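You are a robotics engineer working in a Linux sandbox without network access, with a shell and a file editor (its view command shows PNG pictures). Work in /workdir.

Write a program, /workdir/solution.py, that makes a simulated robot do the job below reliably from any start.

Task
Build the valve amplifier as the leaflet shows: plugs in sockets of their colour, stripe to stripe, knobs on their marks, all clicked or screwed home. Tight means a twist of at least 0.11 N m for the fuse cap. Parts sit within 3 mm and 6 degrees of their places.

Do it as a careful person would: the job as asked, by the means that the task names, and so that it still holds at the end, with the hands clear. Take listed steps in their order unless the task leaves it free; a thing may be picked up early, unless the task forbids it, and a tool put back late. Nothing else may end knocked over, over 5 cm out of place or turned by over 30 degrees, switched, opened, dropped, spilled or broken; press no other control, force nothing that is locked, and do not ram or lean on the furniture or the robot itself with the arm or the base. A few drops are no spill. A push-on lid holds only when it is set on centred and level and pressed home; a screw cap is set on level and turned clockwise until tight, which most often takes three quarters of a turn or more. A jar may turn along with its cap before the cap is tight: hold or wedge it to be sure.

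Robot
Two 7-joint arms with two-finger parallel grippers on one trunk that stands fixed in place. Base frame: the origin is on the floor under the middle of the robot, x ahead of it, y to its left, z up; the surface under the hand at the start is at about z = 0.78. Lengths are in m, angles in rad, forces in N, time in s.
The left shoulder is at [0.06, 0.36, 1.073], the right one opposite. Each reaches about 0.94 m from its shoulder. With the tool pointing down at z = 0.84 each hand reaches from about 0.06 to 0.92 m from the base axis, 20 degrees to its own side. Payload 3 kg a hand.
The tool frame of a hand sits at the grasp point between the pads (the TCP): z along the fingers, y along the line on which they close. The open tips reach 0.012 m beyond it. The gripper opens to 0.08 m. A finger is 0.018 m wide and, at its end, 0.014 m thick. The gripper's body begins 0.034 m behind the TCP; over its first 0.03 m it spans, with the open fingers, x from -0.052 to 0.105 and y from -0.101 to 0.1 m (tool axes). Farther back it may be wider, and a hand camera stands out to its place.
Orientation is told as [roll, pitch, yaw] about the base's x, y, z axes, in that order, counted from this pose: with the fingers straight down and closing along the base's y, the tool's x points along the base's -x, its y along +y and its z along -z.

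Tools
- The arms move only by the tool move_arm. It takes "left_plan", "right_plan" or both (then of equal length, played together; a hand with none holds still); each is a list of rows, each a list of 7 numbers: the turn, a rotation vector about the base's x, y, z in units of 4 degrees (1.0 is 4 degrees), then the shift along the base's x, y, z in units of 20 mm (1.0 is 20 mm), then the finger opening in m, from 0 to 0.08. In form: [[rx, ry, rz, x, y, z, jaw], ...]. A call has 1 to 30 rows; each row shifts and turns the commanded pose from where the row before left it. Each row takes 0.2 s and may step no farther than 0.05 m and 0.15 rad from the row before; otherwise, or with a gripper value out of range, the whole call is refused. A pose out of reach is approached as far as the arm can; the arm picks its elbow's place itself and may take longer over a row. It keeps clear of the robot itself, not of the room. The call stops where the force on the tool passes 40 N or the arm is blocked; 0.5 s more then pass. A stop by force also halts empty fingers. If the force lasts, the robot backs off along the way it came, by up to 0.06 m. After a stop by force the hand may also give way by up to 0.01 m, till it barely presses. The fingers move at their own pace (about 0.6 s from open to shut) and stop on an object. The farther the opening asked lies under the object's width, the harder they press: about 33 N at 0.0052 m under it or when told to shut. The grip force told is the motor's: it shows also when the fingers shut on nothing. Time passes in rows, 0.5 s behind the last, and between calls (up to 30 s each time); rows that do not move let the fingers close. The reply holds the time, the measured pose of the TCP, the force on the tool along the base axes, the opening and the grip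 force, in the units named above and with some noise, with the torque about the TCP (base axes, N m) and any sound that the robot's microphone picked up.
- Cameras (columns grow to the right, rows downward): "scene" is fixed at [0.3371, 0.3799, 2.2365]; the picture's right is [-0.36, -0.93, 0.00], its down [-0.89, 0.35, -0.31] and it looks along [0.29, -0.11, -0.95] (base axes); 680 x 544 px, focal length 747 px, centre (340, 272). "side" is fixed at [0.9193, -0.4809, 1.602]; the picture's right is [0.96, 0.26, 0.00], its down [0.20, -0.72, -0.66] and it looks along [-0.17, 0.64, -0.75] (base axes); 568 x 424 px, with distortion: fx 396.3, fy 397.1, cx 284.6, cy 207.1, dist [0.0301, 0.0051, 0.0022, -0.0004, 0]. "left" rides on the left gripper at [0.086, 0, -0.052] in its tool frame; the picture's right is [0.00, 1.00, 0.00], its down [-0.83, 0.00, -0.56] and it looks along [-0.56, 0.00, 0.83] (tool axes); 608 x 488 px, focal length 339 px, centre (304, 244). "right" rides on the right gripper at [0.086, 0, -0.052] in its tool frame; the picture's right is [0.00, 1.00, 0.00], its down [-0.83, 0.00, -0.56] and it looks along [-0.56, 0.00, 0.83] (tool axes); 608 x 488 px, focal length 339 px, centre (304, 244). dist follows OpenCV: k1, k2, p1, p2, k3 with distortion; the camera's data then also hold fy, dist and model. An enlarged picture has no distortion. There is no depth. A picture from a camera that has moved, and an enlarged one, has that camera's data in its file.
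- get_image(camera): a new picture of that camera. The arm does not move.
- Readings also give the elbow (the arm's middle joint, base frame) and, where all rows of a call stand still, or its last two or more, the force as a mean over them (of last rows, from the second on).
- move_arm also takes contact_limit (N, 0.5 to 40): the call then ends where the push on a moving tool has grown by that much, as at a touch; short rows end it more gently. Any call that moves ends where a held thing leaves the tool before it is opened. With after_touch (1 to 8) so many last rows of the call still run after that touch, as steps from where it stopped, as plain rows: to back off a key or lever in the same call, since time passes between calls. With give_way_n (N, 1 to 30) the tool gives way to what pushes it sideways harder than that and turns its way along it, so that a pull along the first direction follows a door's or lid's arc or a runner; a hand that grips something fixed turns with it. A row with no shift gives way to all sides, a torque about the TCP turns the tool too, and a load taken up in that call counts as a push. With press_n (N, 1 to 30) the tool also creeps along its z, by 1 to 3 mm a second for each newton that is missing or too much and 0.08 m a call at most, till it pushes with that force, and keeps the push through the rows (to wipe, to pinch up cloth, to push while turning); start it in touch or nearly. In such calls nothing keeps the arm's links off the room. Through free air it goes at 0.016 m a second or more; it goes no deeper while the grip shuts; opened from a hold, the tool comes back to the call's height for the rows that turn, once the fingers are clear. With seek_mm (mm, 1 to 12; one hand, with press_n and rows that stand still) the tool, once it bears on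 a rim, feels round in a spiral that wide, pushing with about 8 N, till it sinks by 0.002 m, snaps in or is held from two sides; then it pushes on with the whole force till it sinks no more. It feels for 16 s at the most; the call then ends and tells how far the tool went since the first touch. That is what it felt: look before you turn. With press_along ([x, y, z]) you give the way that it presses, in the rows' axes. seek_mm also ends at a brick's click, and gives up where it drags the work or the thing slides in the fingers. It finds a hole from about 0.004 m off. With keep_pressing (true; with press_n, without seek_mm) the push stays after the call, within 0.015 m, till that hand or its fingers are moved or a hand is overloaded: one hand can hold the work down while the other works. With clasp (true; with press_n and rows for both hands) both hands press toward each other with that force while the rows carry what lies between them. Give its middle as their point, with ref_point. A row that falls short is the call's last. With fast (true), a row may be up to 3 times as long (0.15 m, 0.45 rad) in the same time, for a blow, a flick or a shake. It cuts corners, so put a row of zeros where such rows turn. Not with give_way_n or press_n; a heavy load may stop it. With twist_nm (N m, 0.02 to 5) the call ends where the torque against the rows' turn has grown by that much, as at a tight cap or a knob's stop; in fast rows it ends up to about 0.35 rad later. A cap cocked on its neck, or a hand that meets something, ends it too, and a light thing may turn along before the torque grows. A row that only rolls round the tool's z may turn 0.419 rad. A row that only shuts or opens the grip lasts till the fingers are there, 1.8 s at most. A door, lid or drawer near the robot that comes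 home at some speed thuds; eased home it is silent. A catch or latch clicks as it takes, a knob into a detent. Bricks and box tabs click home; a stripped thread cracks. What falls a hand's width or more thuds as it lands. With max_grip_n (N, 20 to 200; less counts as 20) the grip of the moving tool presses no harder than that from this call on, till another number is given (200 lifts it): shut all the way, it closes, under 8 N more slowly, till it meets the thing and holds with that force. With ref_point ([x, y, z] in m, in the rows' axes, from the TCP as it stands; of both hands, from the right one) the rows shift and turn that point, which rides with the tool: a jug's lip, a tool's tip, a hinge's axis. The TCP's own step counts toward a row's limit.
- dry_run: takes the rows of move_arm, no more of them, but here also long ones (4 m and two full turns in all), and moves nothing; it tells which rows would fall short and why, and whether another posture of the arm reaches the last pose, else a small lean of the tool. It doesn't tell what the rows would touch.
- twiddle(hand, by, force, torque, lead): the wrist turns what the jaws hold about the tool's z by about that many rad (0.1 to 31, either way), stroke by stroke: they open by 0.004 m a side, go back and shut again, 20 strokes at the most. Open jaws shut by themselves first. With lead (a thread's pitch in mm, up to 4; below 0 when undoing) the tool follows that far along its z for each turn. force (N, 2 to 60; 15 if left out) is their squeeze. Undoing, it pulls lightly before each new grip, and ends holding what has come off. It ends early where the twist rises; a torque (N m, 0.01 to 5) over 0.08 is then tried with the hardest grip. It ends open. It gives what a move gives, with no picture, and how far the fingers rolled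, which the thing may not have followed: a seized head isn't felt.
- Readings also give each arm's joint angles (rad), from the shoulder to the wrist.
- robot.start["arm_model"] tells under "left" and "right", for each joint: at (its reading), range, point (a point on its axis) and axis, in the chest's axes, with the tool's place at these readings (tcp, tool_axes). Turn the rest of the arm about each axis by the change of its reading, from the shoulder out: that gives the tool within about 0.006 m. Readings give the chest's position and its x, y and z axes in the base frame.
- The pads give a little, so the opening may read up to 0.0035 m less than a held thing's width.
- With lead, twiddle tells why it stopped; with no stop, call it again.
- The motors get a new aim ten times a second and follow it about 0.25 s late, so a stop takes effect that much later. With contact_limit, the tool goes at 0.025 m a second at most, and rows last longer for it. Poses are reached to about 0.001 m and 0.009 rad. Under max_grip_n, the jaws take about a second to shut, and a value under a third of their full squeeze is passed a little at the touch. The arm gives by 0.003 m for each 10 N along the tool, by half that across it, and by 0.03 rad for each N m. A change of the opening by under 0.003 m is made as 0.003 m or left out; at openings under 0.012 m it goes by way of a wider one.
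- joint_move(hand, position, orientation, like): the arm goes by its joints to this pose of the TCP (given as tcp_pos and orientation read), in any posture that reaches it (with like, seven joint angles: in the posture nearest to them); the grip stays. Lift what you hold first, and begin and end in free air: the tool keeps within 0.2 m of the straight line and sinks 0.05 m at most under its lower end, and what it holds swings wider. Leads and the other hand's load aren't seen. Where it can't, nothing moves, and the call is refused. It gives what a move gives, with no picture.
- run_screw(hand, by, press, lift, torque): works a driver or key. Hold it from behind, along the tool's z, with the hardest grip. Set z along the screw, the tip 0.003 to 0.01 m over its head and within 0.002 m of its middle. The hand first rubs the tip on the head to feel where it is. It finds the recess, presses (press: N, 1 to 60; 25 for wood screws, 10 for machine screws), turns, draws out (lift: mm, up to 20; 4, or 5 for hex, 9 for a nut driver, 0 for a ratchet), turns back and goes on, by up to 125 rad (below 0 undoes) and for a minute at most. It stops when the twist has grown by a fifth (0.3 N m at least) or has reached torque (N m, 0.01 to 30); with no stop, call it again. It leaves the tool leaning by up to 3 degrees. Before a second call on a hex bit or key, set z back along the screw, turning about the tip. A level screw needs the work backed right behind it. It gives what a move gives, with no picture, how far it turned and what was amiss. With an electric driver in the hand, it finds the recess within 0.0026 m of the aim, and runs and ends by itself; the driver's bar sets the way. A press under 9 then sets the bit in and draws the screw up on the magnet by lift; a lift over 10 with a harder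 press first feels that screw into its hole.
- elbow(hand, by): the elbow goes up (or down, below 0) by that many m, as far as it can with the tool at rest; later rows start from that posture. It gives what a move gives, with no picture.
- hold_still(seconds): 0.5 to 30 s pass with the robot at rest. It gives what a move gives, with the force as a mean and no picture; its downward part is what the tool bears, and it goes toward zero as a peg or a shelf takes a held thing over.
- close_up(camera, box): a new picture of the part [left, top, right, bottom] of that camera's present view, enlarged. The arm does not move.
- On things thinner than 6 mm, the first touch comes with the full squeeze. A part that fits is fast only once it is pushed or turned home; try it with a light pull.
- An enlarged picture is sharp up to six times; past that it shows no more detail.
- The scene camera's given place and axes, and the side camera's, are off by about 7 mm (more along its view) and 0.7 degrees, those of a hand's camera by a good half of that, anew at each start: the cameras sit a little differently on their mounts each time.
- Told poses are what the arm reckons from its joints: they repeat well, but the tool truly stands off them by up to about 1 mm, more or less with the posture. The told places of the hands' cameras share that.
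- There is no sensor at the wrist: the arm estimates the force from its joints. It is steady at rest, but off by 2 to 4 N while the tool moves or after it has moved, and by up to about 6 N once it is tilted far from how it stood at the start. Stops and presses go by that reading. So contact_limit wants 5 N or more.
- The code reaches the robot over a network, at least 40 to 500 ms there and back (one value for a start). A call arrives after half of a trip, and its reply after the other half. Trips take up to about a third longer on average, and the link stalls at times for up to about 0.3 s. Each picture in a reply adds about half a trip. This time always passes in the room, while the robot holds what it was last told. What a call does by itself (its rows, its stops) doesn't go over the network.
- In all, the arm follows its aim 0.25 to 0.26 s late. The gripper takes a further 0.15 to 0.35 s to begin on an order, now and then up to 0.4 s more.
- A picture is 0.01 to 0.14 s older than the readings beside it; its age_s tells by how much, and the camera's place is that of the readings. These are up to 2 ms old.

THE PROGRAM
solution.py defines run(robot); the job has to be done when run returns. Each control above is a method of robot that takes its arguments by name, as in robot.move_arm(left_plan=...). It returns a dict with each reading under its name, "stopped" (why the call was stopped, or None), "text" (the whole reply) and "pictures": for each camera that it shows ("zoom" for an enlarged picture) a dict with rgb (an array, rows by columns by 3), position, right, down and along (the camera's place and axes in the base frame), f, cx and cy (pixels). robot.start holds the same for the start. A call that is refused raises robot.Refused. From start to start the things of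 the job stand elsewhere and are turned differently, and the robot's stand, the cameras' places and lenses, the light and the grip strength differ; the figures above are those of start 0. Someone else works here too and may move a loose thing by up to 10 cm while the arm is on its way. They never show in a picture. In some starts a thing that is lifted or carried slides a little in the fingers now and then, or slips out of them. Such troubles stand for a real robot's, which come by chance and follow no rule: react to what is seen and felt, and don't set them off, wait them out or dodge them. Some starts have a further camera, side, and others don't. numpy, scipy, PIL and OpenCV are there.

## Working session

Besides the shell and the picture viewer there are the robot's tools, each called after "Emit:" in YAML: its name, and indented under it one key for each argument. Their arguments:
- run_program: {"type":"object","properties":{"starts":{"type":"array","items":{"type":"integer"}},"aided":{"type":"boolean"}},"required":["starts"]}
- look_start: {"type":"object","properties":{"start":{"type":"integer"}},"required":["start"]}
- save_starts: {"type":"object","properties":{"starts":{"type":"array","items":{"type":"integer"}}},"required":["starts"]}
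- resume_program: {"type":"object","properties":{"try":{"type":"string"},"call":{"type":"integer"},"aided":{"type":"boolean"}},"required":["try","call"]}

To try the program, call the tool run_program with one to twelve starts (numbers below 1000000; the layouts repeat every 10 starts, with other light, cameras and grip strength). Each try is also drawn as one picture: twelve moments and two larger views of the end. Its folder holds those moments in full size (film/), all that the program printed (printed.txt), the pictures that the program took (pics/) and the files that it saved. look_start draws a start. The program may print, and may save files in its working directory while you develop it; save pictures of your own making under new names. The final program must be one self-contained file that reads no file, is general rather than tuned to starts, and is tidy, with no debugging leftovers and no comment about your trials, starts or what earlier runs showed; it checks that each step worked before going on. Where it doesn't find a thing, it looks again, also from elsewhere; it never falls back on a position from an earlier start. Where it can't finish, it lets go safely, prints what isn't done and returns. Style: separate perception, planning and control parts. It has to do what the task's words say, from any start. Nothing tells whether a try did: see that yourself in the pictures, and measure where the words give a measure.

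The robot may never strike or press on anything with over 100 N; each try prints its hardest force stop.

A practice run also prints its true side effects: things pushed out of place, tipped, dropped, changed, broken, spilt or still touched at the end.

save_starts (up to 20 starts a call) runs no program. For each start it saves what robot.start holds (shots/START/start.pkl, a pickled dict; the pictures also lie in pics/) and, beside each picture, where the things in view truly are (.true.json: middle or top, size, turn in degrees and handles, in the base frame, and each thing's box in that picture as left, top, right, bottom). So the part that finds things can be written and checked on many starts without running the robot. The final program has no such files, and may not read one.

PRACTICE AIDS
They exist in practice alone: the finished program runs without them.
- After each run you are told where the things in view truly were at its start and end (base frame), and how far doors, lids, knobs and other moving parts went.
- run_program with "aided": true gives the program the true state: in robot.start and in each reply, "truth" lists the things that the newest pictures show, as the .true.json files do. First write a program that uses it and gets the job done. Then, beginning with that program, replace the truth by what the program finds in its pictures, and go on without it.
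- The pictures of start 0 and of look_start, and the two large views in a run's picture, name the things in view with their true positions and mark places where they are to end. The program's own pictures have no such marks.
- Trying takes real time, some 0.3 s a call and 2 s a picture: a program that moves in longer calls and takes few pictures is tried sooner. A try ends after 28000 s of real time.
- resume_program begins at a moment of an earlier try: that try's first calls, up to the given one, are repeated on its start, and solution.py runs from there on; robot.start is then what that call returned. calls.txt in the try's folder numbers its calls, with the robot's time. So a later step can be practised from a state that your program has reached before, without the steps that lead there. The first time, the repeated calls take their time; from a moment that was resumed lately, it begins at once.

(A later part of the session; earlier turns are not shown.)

View /workdir/runs/033_start68/film.png

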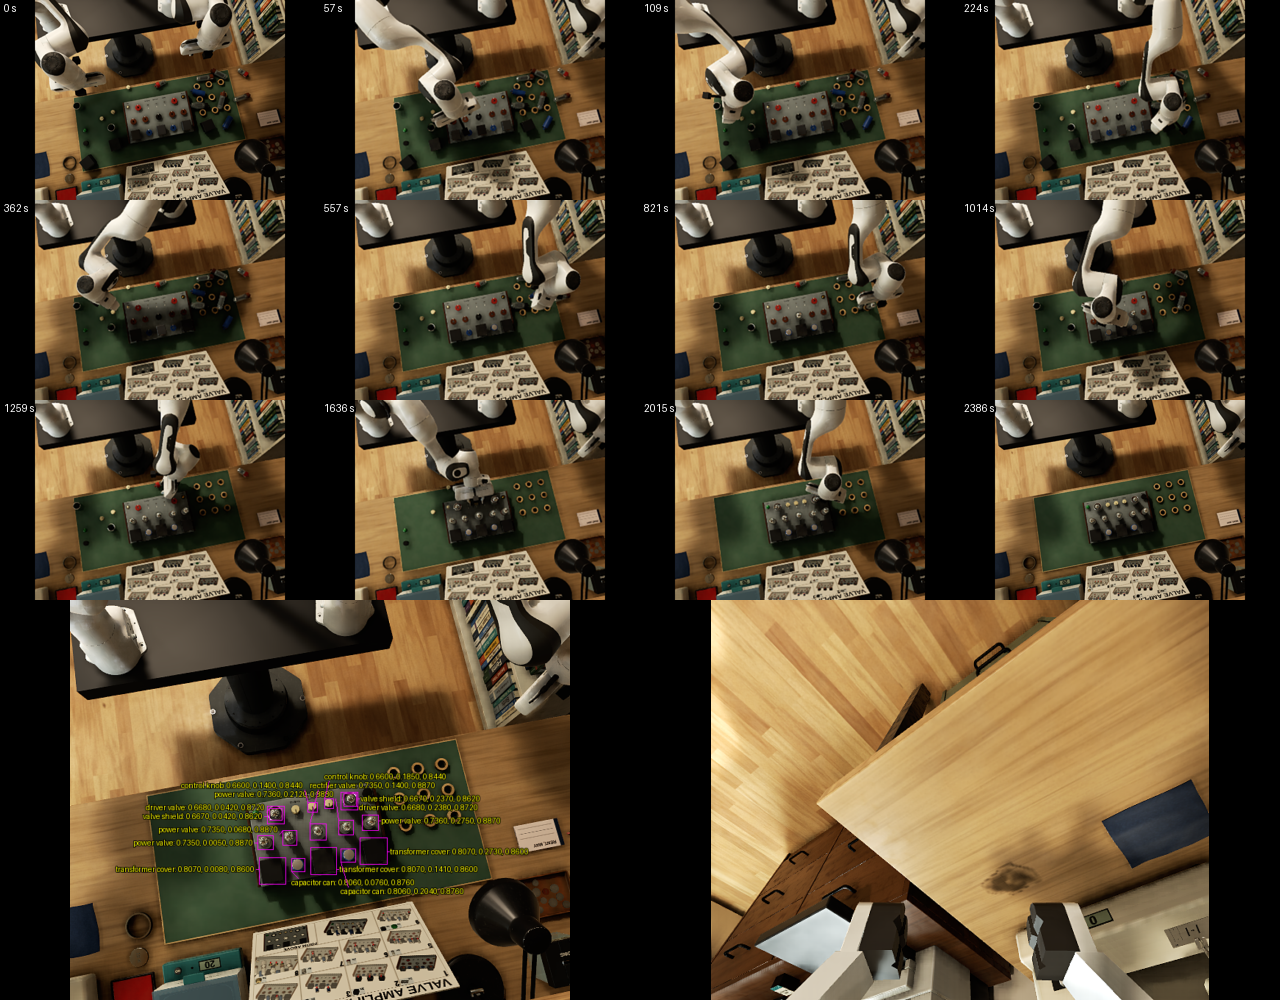

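```bash
cd /workdir && cat src/00_head.py src/10_kit.py
```

```text
"""Builds the valve amplifier kit in the order of its leaflet.

The file has five parts: geometry, the kit's dimensions, perception, planning and control.
Lengths are in metres and angles in radians; poses are given in the robot's base frame.
"""
import itertools
from contextlib import suppress
from dataclasses import dataclass, replace
from functools import cache, cached_property, lru_cache

import cv2
import numpy as np
from scipy import ndimage
from scipy.linalg import block_diag
from scipy.optimize import least_squares
from scipy.spatial.transform import Rotation

# ======================================================================================
# Geometry
# ======================================================================================

MM = 0.001
DEG = np.pi / 180
UP = np.array([0.0, 0.0, 1.0])
TOOL_DOWN = np.diag([-1.0, 1.0, -1.0])
HANDS = ("left", "right")


def unit(v):
    return v / np.maximum(np.linalg.norm(v, axis=-1, keepdims=True), 1e-12)


def dot(a, b):
    return np.sum(a * b, axis=-1)


def wrap(angle):
    return (angle + np.pi) % (2 * np.pi) - np.pi


def rotation(vector):
    return Rotation.from_rotvec(vector).as_matrix()


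def rotation_vector(matrix):
    return Rotation.from_matrix(matrix).as_rotvec()


def rot_x(angle):
    return rotation(np.multiply.outer(angle, [1.0, 0.0, 0.0]))


def rot_y(angle):
    return rotation(np.multiply.outer(angle, [0.0, 1.0, 0.0]))


def rot_z(angle):
    return rotation(np.multiply.outer(angle, UP))


def heading(angle):
    """The level unit vector at this angle from the x axis."""
    angle = np.asarray(angle, float)
    return np.stack([np.cos(angle), np.sin(angle), np.zeros_like(angle)], axis=-1)


def bearing(v):
    return np.arctan2(v[..., 1], v[..., 0])


def swing(a, b):
    """The shortest rotation vector that takes the unit vector a to b."""
    axis = np.cross(a, b)
    return unit(axis) * np.arctan2(np.linalg.norm(axis, axis=-1), dot(a, b))[..., None]


def level_distance(a, b):
    return np.linalg.norm((np.asarray(a) - b)[..., :2], axis=-1)


class Pose:
    """A position p with axes R, or an array of them."""

    def __init__(self, p=(0.0, 0.0, 0.0), R=np.eye(3)):
        self.p = np.asarray(p, float)
        self.R = np.asarray(R, float)

    def __matmul__(self, other):
        return Pose(self.p + (self.R @ other.p[..., None])[..., 0], self.R @ other.R)

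    def __getitem__(self, index):
        return Pose(self.p[index], self.R[index])

    def __len__(self):
        return len(self.p)

    @staticmethod
    def stack(poses):
        return Pose(np.concatenate([q.p.reshape(-1, 3) for q in poses]),
                    np.concatenate([q.R.reshape(-1, 3, 3) for q in poses]))

    @property
    def axis(self):
        return self.R[..., 2]

    @property
    def yaw(self):
        return bearing(self.R[..., 0])

    @property
    def lean(self):
        return np.arccos(np.clip(self.R[..., 2, 2], -1, 1))

    def inverse(self):
        back = np.swapaxes(self.R, -1, -2)
        return Pose(-(back @ self.p[..., None])[..., 0], back)

    def apply(self, points):
        points = np.asarray(points, float)
        if points.ndim == 1:
            return self.p + self.R @ points
        return points @ np.swapaxes(self.R, -1, -2) + self.p[..., None, :]

    def shifted(self, by):
        p = self.p + by
        return Pose(p, np.broadcast_to(self.R, p.shape + (3,)))

    def raised(self, by):
        return self.shifted(np.multiply.outer(by, UP))

    def turned(self, vector, about):
        turn = rotation(vector)
        return Pose(about + turn @ (self.p - about), turn @ self.R)


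def close_by(a, b, leeway=1.0):
    offset = a.inverse() @ b
    return max(np.linalg.norm(offset.p) / (2.5 * MM), np.linalg.norm(rotation_vector(offset.R)) / 0.025) < leeway


def spins(angles):
    """Poses at the origin that are turned about z."""
    return Pose(np.zeros((len(angles), 3)), rot_z(angles))


# ======================================================================================
# The kit
#
# The chassis frame lies on the deck under the black socket, x toward the transformers.
# A part's frame lies in the face that it sits on; at home its axes are the chassis's, so
# a plug's stripe is on its -x side and a knob's pointer on its +x side.
# ======================================================================================

TABLE_HEIGHT = 0.78
MAT_THICKNESS = 8 * MM
DECK_HEIGHT = 46 * MM
SOCKET_HEIGHT = 12 * MM
RING_HEIGHT = 13 * MM
PLUG_RADIUS = 15.5 * MM
KNOB_SKIRT = 9 * MM


def spaced(low, high, step):
    return np.linspace(low, high, int(np.ceil(np.max(np.abs(np.subtract(high, low))) / step)) + 1)


def grid(*ticks):
    return np.stack(np.meshgrid(*ticks), axis=-1).reshape(-1, len(ticks))


def inner_ticks(low, high, step):
    ticks = spaced(low, high, step)
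    return (ticks[1:] + ticks[:-1]) / 2


def exposed(shape, points, eye):
    """Which points on a shape's skin it does not hide from the eye."""
    along = np.array([1, 2, *range(4, 80, 4)])[:, None, None] * MM
    return ~shape.holds(points + along * unit(eye - points), -0.2 * MM).any(axis=0)


class Turned:
    """A solid of revolution about z, from (z, radius) pairs in millimetres; its rims show as edges."""

    def __init__(self, *profile, rims=(), bore=-np.inf):
        self.profile, self.rims, self.bore = np.array(profile) * MM, np.array(rims) * MM, bore * MM
        self.bottom, self.top = self.profile[[0, -1], 0]
        self.hollow = bore > 0
        self.radius = self.profile[:, 1].max()
        self.hull = np.concatenate([r * heading(np.arange(16) * np.pi / 8) + z * UP for z, r in self.profile])

    def radius_at(self, z):
        return np.interp(z, *self.profile.T, left=0, right=0)

    def holds(self, points, margin=0.0):
        r, z = np.hypot(points[..., 0], points[..., 1]), points[..., 2]
        radius = self.radius_at(np.clip(z, self.bottom + 1e-6, self.top - 1e-6))
        return (r < radius + margin) & (r > self.bore - margin) & (z > self.bottom - margin) & (z < self.top + margin)

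    def surface(self, step):
        corners = [(self.bottom, 0), *self.profile, (self.top, 0)]
        circles = np.concatenate([spaced(a, b, step)[1:] for a, b in zip(corners, corners[1:])])
        return np.concatenate([r * heading(spaced(0, 2 * np.pi, step / max(r, step))) + z * UP for z, r in circles])

    def outline(self, eye, step):
        """Points on the edges that are seen from the eye, and the edges' directions."""
        points, tangents = [], []
        for (z0, r0), (z1, r1) in zip(self.profile, self.profile[1:]):
            if z1 - z0 < step:
                continue
            slope, heights = (r1 - r0) / (z1 - z0), inner_ticks(0, z1 - z0, step)[:, None]
            cosine = (r0 + slope * (eye[2] - z0)) / max(np.hypot(*eye[:2]), 1e-6)
            for side in (-1, 1) if abs(cosine) < 0.95 else ():
                outward = heading(bearing(eye) + side * np.arccos(cosine))
                line = r0 * outward + z0 * UP + heights * (slope * outward + UP)
                points.append(line[exposed(self, line, eye)])
                tangents.append(np.ones_like(points[-1]) * unit(slope * outward + UP))
        for z, r in self.rims:
            outward = heading(inner_ticks(0, 2 * np.pi, step / r))
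            skin = self.radius_at(np.array([z - 1e-5, z + 1e-5])).min()
            outward = outward[exposed(self, max(r, skin) * outward + z * UP, eye)]
            points.append(r * outward + z * UP)
            tangents.append(np.cross(UP, outward))
        return np.concatenate(points), np.concatenate(tangents)


class Block:
    """A box, from its x, y and z ranges in millimetres; seams run round it at the given heights."""

    hollow = False

    def __init__(self, *ranges, seams=()):
        self.low, self.high = np.array(ranges).T * MM
        self.seams = np.array(seams) * MM
        self.bottom, self.top = self.low[2], self.high[2]
        self.radius = np.linalg.norm((self.high - self.low)[:2]) / 2
        self.hull = self.surface(60 * MM)

    def holds(self, points, margin=0.0):
        return np.all((points > self.low - margin) & (points < self.high + margin), axis=-1)

    def surface(self, step):
        faces = []
        for axis in range(3):
            ticks = [spaced(a, b, step) if k != axis else [a, b] for k, (a, b) in enumerate(zip(self.low, self.high))]
            faces.append(grid(*ticks))
        return np.concatenate(faces)

    def outline(self, eye, step):
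        """Points on the edges that are seen from the eye, and the edges' directions."""
        points, tangents = [], []
        for axis in range(3):
            ticks = [*zip(self.low[:2], self.high[:2]), (self.bottom, self.top, *self.seams)]
            ticks[axis] = inner_ticks(self.low[axis], self.high[axis], step)
            points.append(grid(*ticks))
            tangents.append(np.tile(np.eye(3)[axis], (len(points[-1]), 1)))
        points, tangents = np.concatenate(points), np.concatenate(tangents)
        seen = exposed(self, points, eye)
        return points[seen], tangents[seen]


def rod(bottom, top, radius, bore=-np.inf):
    return Turned((bottom, radius), (top, radius), bore=bore)


@dataclass
class Mark:
    """A line that tells how a part is turned."""
    ends: np.ndarray            # as (z, radius)
    bearing: float
    width: float
    contrast: int               # 1 for a bright line, -1 for a dark one


STRIPE = Mark(np.array([(3, 15.9), (16, 15.9)]) * MM, np.pi, 3 * MM, 1)
POINTER = Mark(np.array([(20, 4.5), (20, 9.5)]) * MM, 0.0, 2 * MM, -1)


@dataclass(eq=False)
class Kind:
    """A sort of part. Its lengths are given in millimetres."""
    name: str
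    shape: object
    looks: list                 # pairs of a material and a solid that shows it from every side
    seats: tuple = ()           # where such parts go, in the chassis frame
    symmetry: int = 0           # ways round that it fits; 0 for any
    fastening: str = "rest"     # "rest", "snap" or "screw"
    lead_in: float = 0          # height over its seat at which it meets its counterpart
    grip_heights: tuple = ()    # where the pads may hold it, the best first
    mark: Mark = None

    def __post_init__(self):
        self.seats, self.grip_heights = np.array(self.seats) * MM, np.array(self.grip_heights) * MM
        self.lead_in *= MM
        self.plug = self.mark is STRIPE
        self.middle = UP * (self.shape.bottom + self.shape.top) / 2
        self.size = np.linalg.norm(self.shape.hull - self.middle, axis=1).max()
        self.width = np.ptp(self.shape.hull[:, 0])


def plug(name, body, rims, looks, places, grip_heights):
    base = [(-11, 2.5), (-9, 4), (0, 4), (0, 15.5), (18.5, 15.5)]
    shape = Turned(*base, *body, rims=[*base[-2:], *rims])
    seats = [(x, y, SOCKET_HEIGHT / MM) for x, y in places]
    return Kind(name, shape, looks, seats, 1, "snap", 11, grip_heights, STRIPE)


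PLUG_BASE, CAN, CAN_TOP = rod(0, 18.5, 15.5), rod(0, 70, 15.5), rod(68.5, 73, 13)
COVER_BOX = Block((-28.7, 28.7), (-26.7, 26.7), (0.2, 51.8), seams=[48.9])
COVER = Kind(
    "transformer cover", COVER_BOX, [("black", COVER_BOX)],
    [(72, y, 0) for y in (0, -132, 132)], 2, "rest", 48, (40, 12))
CAPACITOR = plug(
    "capacitor can", [(70, 15.5), (71, 13)], [(70, 15.5), (71, 13)], [("blue", CAN)],
    [(72, -64), (72, 64)], (60, 52, 66, 44, 36, 28, 20, 12, 4))
RECTIFIER = plug(
    "rectifier valve", [(18.5, 14.5), (56.5, 21), (76, 15), (89, 13.5), (95, 3)],
    [(27, 11.5), (73.5, 11.3), (84.4, 11.5)],
    [("black", PLUG_BASE), ("glass", Turned((18.5, 14.5), (56.5, 21), (89, 13), (95, 3)))], [(0, 0)], (84, 56.5, 10, 3))
POWER = plug(
    "power valve", [(18.5, 14.5), (85, 14.5), (92.5, 9.5), (95, 3)], [(27, 11.5), (73.5, 11.3), (84.4, 11.5)],
    [("brown", PLUG_BASE), ("glass", Turned((18.5, 14.5), (87, 14.5), (95, 5)))],
    [(0, y) for y in (-135, -72, 72, 135)], (76, 68, 83, 60, 52, 44, 36, 28, 10, 3))
DRIVER = plug(
    "driver valve", [(18.5, 14), (53.5, 14), (60, 10), (63, 3)], [(27, 11.5), (42, 11.4), (52.4, 11.5)],
    [("red", PLUG_BASE), ("glass", Turned((18.5, 14), (55, 14), (63, 5)))],
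    [(-68, -98), (-68, 98)], (46, 39, 52, 32, 10, 3))
SHIELD = Kind(
    "valve shield", Turned((0, 19), (56, 19), rims=[(z, r) for z in (0, 56) for r in (16.5, 19)]),
    [("metal", rod(54.5, 57, 19, bore=16.5))], [(-68, -98, 0), (-68, 98, 0)], 0, "rest", 76, (46, 38, 28))
SHIELD_FOOT = rod(-1, 1.5, 19, bore=16.5)
KNOB = Kind(
    "control knob", Turned((0, 12), (8.5, 12), (8.5, 11.2), (18.6, 10.8), rims=[(0, 12), (8.4, 12), (18.6, 10.6)]),
    [("cream", Turned((0, 12), (18, 11)))], [(-74, y, 1) for y in (0, -45, 45)], 1, "snap", 8, (15, 12, 5), POINTER)
JEWEL = Kind(
    "pilot jewel", Turned((0, 10.1), (9, 10.1), (13.7, 9.1), (15.5, 4), rims=[(0, 10.1), (9, 10), (13.7, 9)]),
    [("green", Turned((0, 10.2), (13.5, 9.7)))], [(-82, -151, 3)], 0, "snap", 10, (11, 4))
FUSE_CAP = Kind(
    "fuse cap", Turned((0, 12.7), (20, 12.7), rims=[(0, 12.6), (9.6, 12.7), (19.8, 12.5)]),
    [("black", rod(0, 20, 12.7))], [(-82, 151, 4.7)], 0, "screw", 9, (20, 5))
LEAFLET = (COVER, CAPACITOR, RECTIFIER, POWER, DRIVER, SHIELD, KNOB, JEWEL, FUSE_CAP)

RING = Kind("stand ring", Turned((0, 18), (13, 18), rims=[(0, 18), (12.7, 18), (12.7, 11.7)]),
            [("wood", rod(11, 13, 17, bore=13))])
CHASSIS_BODY = Block((-113, 105), (-177, 177), (-DECK_HEIGHT / MM, 0))
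CHASSIS_SOLIDS = (
    [(CHASSIS_BODY, np.zeros(3))]
    + [(Block((-113, 105), (-4.5, 4.5), (0, 2)), np.array([0, side * 172.5, 0]) * MM) for side in (-1, 1)]
    + [(Block((-24, 24), (-22, 22), (0, 48)), seat) for seat in COVER.seats]
    + [(Turned((-12, 15.5), (0, 15.5)), seat) for kind in LEAFLET if kind.plug for seat in kind.seats]
    + [(Turned((-1, 3), (8, 3)), seat) for seat in KNOB.seats]
    + [(Turned((-4, 11), (0, 11), (0, 6), (10, 6)), kind.seats[0]) for kind in (JEWEL, FUSE_CAP)])
MAT = Block((-205, 197), (-450, 450), (-(DECK_HEIGHT + MAT_THICKNESS) / MM, -DECK_HEIGHT / MM))


MEASURED, SIGHTED, DISTURBED = 0.5 * MM, 2.5 * MM, 7 * MM
GLIMPSED, LEGIBLE, PLAIN = 0.3, 0.74, 0.88


@dataclass(eq=False, frozen=True)
class Part:
    kind: Kind
    pose: Pose
    score: float = 0.0      # how well it fitted the pictures
    doubt: float = SIGHTED  # how far it may be from that pose
    seat: int = None        # the seat that it has been built into
    mark_seen: float = 0.0  # from 0 to 1, how well the stripe, pointer or rim that tells its way round has been seen

    @property
    def marked(self):
        return self.mark_seen > LEGIBLE

    @property
    def middle(self):
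        return self.pose.apply(self.kind.middle)

    @property
    def standing(self):
        return self.pose.lean < 30 * DEG


FULL_OPENING = 80 * MM
PAD_AHEAD = 3.4 * MM        # from the TCP to the middle of the pads
CAMERA_MOUNT = Pose([0.087, 0.0, -0.053], rot_y(-34.2 * DEG) @ rot_z(np.pi / 2))


def finger_solids(opening):
    """The two fingers as blocks in the tool frame."""
    steps = [((-9, 9), (0, 14.5), (-5, 12)), ((-9.5, 9.5), (8, 19), (-12, -5)),
             ((-10, 10), (11, 23), (-19, -12)), ((-10.5, 10.5), (10, 26), (-34, -19))]
    return [(Block(*ranges), Pose(R=rot_z(turn)) @ Pose([0, opening / 2, 0]))
            for ranges in steps for turn in (0, np.pi)]


HAND_SOLIDS = [
    (Block((-21, 21), (-101, 101), (-48, -34)), Pose()),
    (Block((-25, 25), (-103, 103), (-66, -48)), Pose()),
    (Block((-31, 31), (-104, 104), (-105, -66)), Pose()),
    (Block((-52, -25), (-16, 16), (-82, -45)), Pose()),
    (Block((-15, 15), (-13, 13), (-12, 12)), Pose([0.088, 0, -0.066], CAMERA_MOUNT.R)),
    (Block((-32, 32), (-6, 6), (-6, 6)), Pose([0.056, 0, -0.083], rot_y(-20 * DEG))),
    (Turned((-290, 48), (-100, 45)), Pose())]
```

```bash
cd /workdir && cat src/20_view.py src/22_chassis.py src/28_measure.py
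```

```text
# ======================================================================================
# Perception
# ======================================================================================

# For each material, how much its hue varies and its usual shades, dark to bright, where the deck is grey.
MATERIALS = {
    "mat": (0.07, (4, 7, 3), (8, 13, 6), (27, 38, 25), (80, 103, 83)),
    "wood": (0.06, (36, 21, 7), (70, 48, 26), (140, 105, 68), (205, 173, 133)),
    "black": (0.07, (3, 3, 2), (9, 8, 6), (32, 30, 29)),
    "glass": (0.07, (27, 26, 23), (54, 52, 49), (110, 107, 105)),
    "metal": (0.06, (75, 69, 62), (104, 98, 96), (220, 225, 245)),
    "cream": (0.05, (60, 50, 30), (138, 122, 90), (200, 188, 154), (228, 222, 200)),
    "brown": (0.13, (12, 3, 1), (37, 10, 4), (60, 24, 10), (90, 52, 42)),
    "red": (0.15, (30, 3, 2), (85, 10, 6), (144, 34, 26), (180, 75, 68)),
    "blue": (0.13, (4, 6, 16), (10, 24, 55), (41, 61, 110), (85, 102, 150)),
    "green": (0.2, (2, 18, 2), (10, 52, 13), (24, 72, 28), (45, 130, 55))}
SHADE_LOW, SHADE_STEP, SHADE_COUNT = np.array([1.7, -1.6, -1.5]), np.array([0.15, 0.025, 0.03]), (27, 148, 87)


def shade(rgb):
    """Logarithmic brightness, redness and blueness."""
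    red, green, blue = np.log(np.moveaxis(rgb, -1, 0) + 6)
    return np.stack([(red + green + blue) / 3, red - green, blue - green], axis=-1)


@cache
def likeness_tables():
    """For each material and shade, from 0 to 255, how likely it is against the likeliest material."""
    ticks = [low + step * np.arange(count) for low, step, count in zip(SHADE_LOW, SHADE_STEP, SHADE_COUNT)]
    chances = np.zeros((len(MATERIALS), *SHADE_COUNT), np.float32)
    for chance, (variation, *shades) in zip(chances, MATERIALS.values()):
        shades = shade(np.array(shades, float))
        for usual in np.linspace(shades[:-1], shades[1:], 5).reshape(-1, 3):
            hue = variation + 0.03 * max(3.2 - usual[0], 0)
            terms = [((t - u) / w) ** 2 for t, u, w in zip(ticks, usual, (0.35, hue, 1.2 * hue))]
            np.maximum(chance, np.exp(-0.5 * np.minimum(sum(np.ix_(*terms)), 60)), out=chance)
    tables = 255 * (chances / (chances.max(axis=0) + 0.01)) ** 0.7
    return dict(zip(MATERIALS, tables.astype(np.uint8).reshape(len(MATERIALS), -1)))


class View:
    """A picture with its camera. The mount error is a shift and a turn in the camera's axes."""

    def __init__(self, picture, white=np.ones(3), tool=None, opening=None):
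        self.rgb = np.ascontiguousarray(picture["rgb"])
        left, _, right = np.linalg.svd(np.column_stack([picture[k] for k in ("right", "down", "along")]))
        self.told = Pose(picture["position"], left @ right)
        self.focal = float(picture["f"])
        self.centre = np.array([picture["cx"], picture["cy"]], float) - 0.5
        self.size = np.array(self.rgb.shape[1::-1])
        self.white, self.tool, self.opening = white, tool, opening
        self.likenesses = {}
        self.camera = self.told

    def remount(self, error):
        self.camera = self.told @ Pose(error[:3], rotation(error[3:6]))
        return self

    def project(self, points):
        local = (points - self.camera.p) @ self.camera.R
        return local[..., :2] / np.maximum(local[..., 2:], 1e-3) * self.focal + self.centre

    def rays(self, pixels):
        flat = (np.asarray(pixels, float) - self.centre) / self.focal
        return np.concatenate([flat, np.ones_like(flat[..., :1])], axis=-1) @ self.camera.R.T

    def at_height(self, pixels, z):
        rays = self.rays(pixels)
        return self.camera.p + rays * (z - self.camera.p[2]) / np.minimum(rays[..., 2:], -1e-3)

    def pixel_size(self, point):
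        return abs((point - self.camera.p) @ self.camera.axis) / self.focal

    def contains(self, points, border=2):
        pixels = self.project(points)
        return np.all((pixels >= border) & (pixels < self.size - 1 - border), axis=-1)

    def sample(self, image, points):
        return sample(image, self.project(points))

    @cached_property
    def tones(self):
        """Logarithmic brightness and two hues, weighted so that shadows count for little."""
        mix = np.array([[0.33, 0.33, 0.33], [1.5, -1.5, 0.0], [-0.6, -0.6, 1.2]], np.float32)
        return np.log(cv2.GaussianBlur(self.rgb.astype(np.float32), (0, 0), 0.7) + 14) @ mix.T

    @cached_property
    def shades(self):
        """Each pixel's place in the tables of likeness."""
        rgb = self.rgb.astype(np.float32)
        sharp, soft = (cv2.GaussianBlur(rgb, (0, 0), blur) for blur in (0.8, 2.0))
        rgb = np.where(soft.max(axis=2, keepdims=True) < 25, soft, sharp) / self.white.astype(np.float32)
        index = np.rint((shade(rgb) - SHADE_LOW) / SHADE_STEP).astype(np.int32)
        return np.ravel_multi_index(np.moveaxis(index, 2, 0), SHADE_COUNT, mode="clip").astype(np.int32)

    def likeness(self, material):
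        if material not in self.likenesses:
            self.likenesses[material] = likeness_tables()[material][self.shades]
        return self.likenesses[material]

    def covered(self, solids, margin):
        """A mask of the pixels that these convex solids cover."""
        mask = np.zeros(self.rgb.shape[:2], np.uint8)
        for shape, pose in solids:
            points = pose.apply(shape.hull)
            points = points[(points - self.camera.p) @ self.camera.axis > 0.02]
            if len(points) > 2:
                hull = cv2.convexHull(np.rint(self.project(points)).astype(np.int32))
                cv2.fillConvexPoly(mask, hull, 1)
                cv2.polylines(mask, [hull], True, 1, 1 + int(2 * margin / self.pixel_size(points.mean(axis=0))))
        return mask

    @cached_property
    def fingers(self):
        solids = [] if self.tool is None else finger_solids(self.opening)
        return self.covered([(shape, self.tool @ pose) for shape, pose in solids], 2 * MM)

    def shows(self, points, space=None):
        """Which points are in the picture and hidden neither by the fingers nor by what fills the space."""
        between = self.tool is None or abs((points - self.tool.p) @ self.tool.R[:, 1]) < self.opening / 2 + 2 * MM
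        seen = self.contains(points, 4) & (between | (self.sample(self.fingers, points) == 0))
        return seen if space is None else seen & space.in_sight(self.camera.p, points)

    def patch(self, image, frame, half, step):
        """The image as it lies on the xy plane of a frame: rows run along x, columns along y."""
        ticks = np.arange(-round(half / step), round(half / step) + 1) * step
        points = frame.p + ticks[:, None, None] * frame.R[:, 0] + ticks[None, :, None] * frame.R[:, 1]
        return self.sample(image, points)


def sample(image, pixels):
    """Interpolates an image at an array of (column, row) places."""
    shape = pixels.shape[:-1]
    if pixels.size == 0:
        return np.zeros(shape + image.shape[2:], image.dtype)
    grid = np.clip(pixels, -1e4, 1e4).astype(np.float32).reshape(-1, shape[-1] if shape else 1, 2)
    values = cv2.remap(image, grid, None, cv2.INTER_LINEAR, borderMode=cv2.BORDER_REPLICATE)
    return values.reshape(shape + image.shape[2:])


def blobs(mask, least_area):
    """The middles (column, row) and areas of the connected regions of a mask."""
    _, _, stats, middles = cv2.connectedComponentsWithStats(mask.astype(np.uint8))
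    return [(m, s[cv2.CC_STAT_AREA]) for m, s in zip(middles[1:], stats[1:]) if s[cv2.CC_STAT_AREA] >= least_area]


def peak_offset(before, at, after):
    """Where the parabola through three equally spaced values peaks."""
    return np.clip(0.5 * (before - after) / np.minimum(before + after - 2 * at, -1e-9), -1, 1)


# ---- The chassis, which also serves to calibrate the cameras -------------------------

def spot_chassis(view):
    """A rough chassis pose from the pattern of its red and blue sockets, or None."""
    rgb = cv2.GaussianBlur(view.rgb.astype(np.float32), (0, 0), 1.0) + 6
    red = rgb[..., 0] > 2.8 * np.maximum(rgb[..., 1], rgb[..., 2])
    blue = (rgb[..., 2] > 1.8 * rgb[..., 0]) & (rgb[..., 2] > 1.25 * rgb[..., 1])
    height = TABLE_HEIGHT + MAT_THICKNESS + DECK_HEIGHT + SOCKET_HEIGHT
    found = []
    for mask in (red, blue):
        closed = cv2.morphologyEx(mask.astype(np.uint8), cv2.MORPH_CLOSE, np.ones((5, 5), np.uint8))
        found.append(np.array([view.at_height(middle, height) for middle, _ in blobs(closed, 25)]))
    reds, blues = found
    best, least = None, 20 * MM
    if len(reds) < 2 or len(blues) < 2:
        return None
    for a, b in itertools.permutations(reds, 2):
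        pose = Pose((a + b) / 2, rot_z(bearing(a - b) - np.pi / 2)) @ Pose(-np.mean(DRIVER.seats, axis=0))
        misfit = sum(level_distance(seen, pose.apply(seat)).min()
                     for kind, seen in ((DRIVER, reds), (CAPACITOR, blues)) for seat in kind.seats) / 2
        if misfit < least:
            best, least = pose, misfit
    return best


class Landmark:
    """A flat pattern on the chassis, drawn by a function of x and y."""

    STEP = 0.3 * MM

    def __init__(self, places, half, brightness, valid):
        self.places = [np.array(place) for place in places]
        self.half = half
        count = 2 * round(half / self.STEP) + 1
        x, y = np.meshgrid(*[(np.arange(4 * count) - (4 * count - 1) / 2) * self.STEP / 4] * 2, indexing="ij")
        drawing = cv2.resize(brightness(x, y).astype(np.float32), (count, count), interpolation=cv2.INTER_AREA)
        self.pattern = cv2.GaussianBlur(drawing, (0, 0), 1.2)
        self.mask = cv2.resize(valid(x, y).astype(np.float32), (count, count), interpolation=cv2.INTER_NEAREST)

    def match(self, view, brightness, frame, reach):
        """The pixel of the pattern that is expected at this frame, or None."""
        if not view.contains(frame.p, self.half / view.pixel_size(frame.p)):
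            return None
        patch = view.patch(brightness, frame, self.half + reach, self.STEP)
        fit = np.nan_to_num(cv2.matchTemplate(patch, self.pattern, cv2.TM_CCOEFF_NORMED, mask=self.mask), 0, 0, 0, 0)
        i, j = np.unravel_index(np.argmax(fit), fit.shape)
        if not (0.8 < fit[i, j] < 1.01 and 0 < min(i, j) and max(i, j) < len(fit) - 1):
            return None
        offset = np.array([i + peak_offset(*fit[i - 1:i + 2, j]), j + peak_offset(*fit[i, j - 1:j + 2])])
        return view.project(frame.p + frame.R[:, :2] @ (offset - (len(fit) - 1) / 2) * self.STEP)


def socket_face(x, y):
    keyhole = (np.hypot(x, y) < 4.4 * MM) | ((abs(y) < 1.7 * MM) & (x < 0) & (x > -7 * MM))
    pins = heading((np.arange(8) + 0.5) * np.pi / 4) * 9.5 * MM
    pinholes = np.any([np.hypot(x - px, y - py) < 1.3 * MM for px, py, _ in pins], axis=0)
    return 1.0 - keyhole - 0.85 * pinholes


SOCKET_FACES = Landmark(
    [seat for kind in (DRIVER, POWER, CAPACITOR) for seat in kind.seats], 14 * MM, socket_face,
    lambda x, y: (np.hypot(x, y) < 13.5 * MM) & ~((abs(y) < 3 * MM) & (x < -10 * MM)))
KNOB_MARKS = Landmark(
    [(-56.5 * MM, seat[1], 0.0) for seat in KNOB.seats], 6 * MM,
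    lambda x, y: (abs(x) < 3.5 * MM) & (abs(y) < 0.8 * MM), lambda x, y: abs(y) < 3.5 * MM)


def sight_landmarks(view, chassis, reach, landmarks=(SOCKET_FACES, KNOB_MARKS)):
    """Pairs of a point in the chassis frame and the pixel where the view shows it."""
    brightness = view.rgb.max(axis=2).astype(np.float32)
    pairs = [(place, mark.match(view, brightness, chassis @ Pose(place), reach))
             for mark in landmarks for place in mark.places]
    return [(place, pixel) for place, pixel in pairs if pixel is not None]


def calibrate(views, chassis, spread):
    """Fits a camera's mount error and the chassis pose to views of the chassis.

    spread holds the expected errors of the mount's shift and turn and of the chassis's.
    Returns the mount error, the chassis pose and the number of views that took part.
    """
    def placed(x):
        return Pose(chassis.p + x[6:9], rot_z(x[9]) @ chassis.R)

    def misfit(x):
        parts = [x / prior]
        for view, places, pixels in seen:
            scale = view.pixel_size(chassis.p) / (0.4 * MM)
            parts.append(((view.remount(x).project(placed(x).apply(places)) - pixels) * scale).ravel())
        return np.concatenate(parts)

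    prior = np.repeat(spread, [3, 3, 3, 1])
    solution, seen = np.zeros(10), []
    for reach, landmarks in ((22 * MM, [SOCKET_FACES]), (4 * MM, [SOCKET_FACES, KNOB_MARKS])):
        pairs = [sight_landmarks(view.remount(solution), placed(solution), reach, landmarks) for view in views]
        seen = [(view, *map(np.array, zip(*found))) for view, found in zip(views, pairs) if len(found) >= 3]
        solution = least_squares(misfit, solution, x_scale=prior).x
        solution = least_squares(misfit, solution, x_scale=prior, loss="soft_l1", f_scale=2.0).x
    return solution[:6], placed(solution), len(seen)


def deck_colour(views, chassis):
    """The colour that the grey deck has in these views, at a mean of 1."""
    points = chassis.apply(np.array([(x, y, 0) for x in (-100, -35, 30) for y in (-110, -36, 36, 110)]) * MM)
    colours = np.concatenate([view.sample(cv2.blur(view.rgb, (5, 5)), points[view.shows(points)]) for view in views])
    return np.median(colours / (colours.mean(axis=1, keepdims=True) + 1e-3), axis=0)


# ---- Measuring a part whose place is roughly known -----------------------------------

def squareness(part, eyes):
    """Up to 1, how squarely each eye faces a part's stripe, or else one of its ends."""
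    toward = part.pose.inverse().apply(eyes) - part.kind.middle
    return -unit(toward * [1, 1, 0])[..., 0] if part.kind.plug else np.minimum(1.7 * abs(unit(toward)[..., 2]), 1)


def with_mark(part, views, space=None):
    """The part, turned so that its stripe or pointer is where the clearest view shows it."""
    best, most = part, 0
    for view in views:
        turn, contrast = read_mark(part.kind, part.pose, view, space)
        turned = replace(part, pose=part.pose @ Pose(R=rot_z(turn)))
        seen = squareness(turned, view.camera.p) if contrast > 0.6 else GLIMPSED
        if contrast > 0.3 and seen * min(contrast, 1) > most:
            best, most = replace(turned, mark_seen=seen), seen * min(contrast, 1)
    return best


def rechecked(part, view, space=None):
    """A part whose mark is known, with that mark read again if the view faces it."""
    legible = part.kind.mark and part.standing and part.marked and squareness(part, view.camera.p) > LEGIBLE
    again = with_mark(replace(part, mark_seen=0), [view] if legible else [], space)
    return again if again.marked else part


def reversible(part):
    """Whether a part looks much the same end for end."""
    return part.kind in (COVER, SHIELD, FUSE_CAP) or part.kind is CAPACITOR and not part.standing


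def right_way_up(part, views, space):
    """A reversible part, turned end for end if the views that face its ends say so."""
    reverse = end_for_end(part.pose, CAN if part.kind is CAPACITOR else part.kind.shape)
    evidence = sum(sign * top_likeness(part.kind, pose, view, space)
                   for sign, pose in ((1, part.pose), (-1, reverse))
                   for view in views if unit(view.camera.p - part.middle) @ pose.axis > 0.45)
    return replace(part, pose=reverse if evidence < -0.3 else part.pose, mark_seen=min(abs(evidence), 1))


def settled(part, views, space):
    """A part that stands nearly upright, set flat on what is under it if the views allow that."""
    kind = part.kind
    upright = part.pose.turned(swing(part.pose.axis, UP), part.middle)
    drop = upright.p[2] - space.support(kind, upright.p)
    options = [(upright.raised(-drop), 0, 0.88)] * bool(abs(drop) < 7 * MM) + [(upright, 1 * MM, 0.96)]
    for pose, vertical, share in options:
        flat = fit_part(kind, pose, views, freedom(1 * MM, vertical, 0, 0.03), space)
        if flat.score > share * part.score:
            return flat
    return part


def measure(part, views, space):
    """The part as several close views show it."""
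    kind, doubt = part.kind, max(part.doubt, SIGHTED)
    spread = freedom(doubt, 2 * MM, 0.04 if part.standing and doubt == SIGHTED else 15 * doubt, 25 * doubt)
    starts = lookalikes(kind, part.pose, doubt > SIGHTED)
    found = fit_likeliest(kind, starts, views, spread, space)
    if kind is COVER and doubt > SIGHTED and found.score < 0.55:        # its shadow is as black as itself
        starts = [pose.shifted(22 * MM * side) for side in heading(np.arange(6) * 60 * DEG) for pose in starts[:2]]
        beside = measure(fit_likeliest(kind, starts, views, spread, space), views, space)
        if beside.score > max(0.45, 1.1 * found.score):
            return beside
    if kind in (COVER, KNOB, JEWEL, FUSE_CAP):
        spread = freedom(2 * MM, 2 * MM, *((0.03, 0.03) if kind is COVER else (0.05, 0.25)))
        tumbled = fit_likeliest(kind, tumbles(kind, found.pose), views, spread, space)
        found = tumbled if tumbled.score > 1.06 * found.score else found
    found = settled(found, views, space) if found.pose.lean < 5 * DEG else found
    if reversible(found):
        return right_way_up(found, views, space)
    if kind.plug and found.standing:        # a stripe that is not seen is at the back
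        seen_side = np.sum([unit(found.pose.inverse().apply(view.camera.p)) for view in views], axis=0)
        found = replace(found, pose=found.pose @ Pose(R=rot_z(bearing(seen_side))))
    return with_mark(found, views, space) if kind.mark and found.standing else found


def coincide(found, part):
    """Whether a part was found at its pose, well within what the task allows."""
    offset, symmetry = part.pose.inverse() @ found.pose, part.kind.symmetry
    turn_known = part.standing and (found.marked or not part.kind.mark)
    askew = abs(wrap(symmetry * offset.yaw)) / max(symmetry, 1) if turn_known else 0
    return np.linalg.norm(found.middle - part.middle) < 2.8 * MM and max(offset.lean, askew) < 4.5 * DEG


def confirms(view, part, space):
    """Whether a view agrees that a part is at its pose, or at least shows too little of that place to deny it."""
    edges, _ = part.kind.shape.outline(part.pose.inverse().apply(view.camera.p), 3 * MM)
    if view.shows(part.pose.apply(edges), space).mean() < 0.3:
        return True
    pose, outline = fit_outline(part.kind, part.pose, [view], freedom(1 * MM, 0.3 * MM, 0.005, 0.02), space)
    colour = max(colour_score(part.kind, pose, [view], space), 0.15)    # a glossy face may mirror a light
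    fitted = replace(part, pose=pose)
    found = rechecked(fitted, view, space)
    unread = part.seat is not None and part.kind.mark and found is fitted
    return np.sqrt(outline * colour) > 0.25 and not unread and coincide(found, part)


def measure_held(part, view):
    """A part in the hand as that hand's camera shows it.

    It can only slide and swivel between the pads, and these may square up a cover that was taken askew.
    """
    def fit(pose, slide, swivel):
        turns = view.tool.R * [0.01, swivel, 0.01]
        shifts = np.cross(turns.T, part.middle - pads).T
        spread = np.block([[view.tool.R * [slide, 0.3 * MM, slide], shifts], [np.zeros((3, 3)), turns]])
        return fit_outline(part.kind, pose, [view], spread)

    pads, across = view.tool.apply(PAD_AHEAD * UP), view.tool.R[:, 1]
    squaring = swing(unit(part.pose.R @ np.rint(across @ part.pose.R)), across) * (part.kind is COVER)
    firm, firm_score = fit(part.pose, 0.8 * MM, 0.02)
    slid, slid_score = fit(part.pose.turned(squaring, pads), 5 * MM, 0.15)
    return rechecked(replace(part, pose=slid if slid_score > 1.25 * firm_score else firm), view)
```

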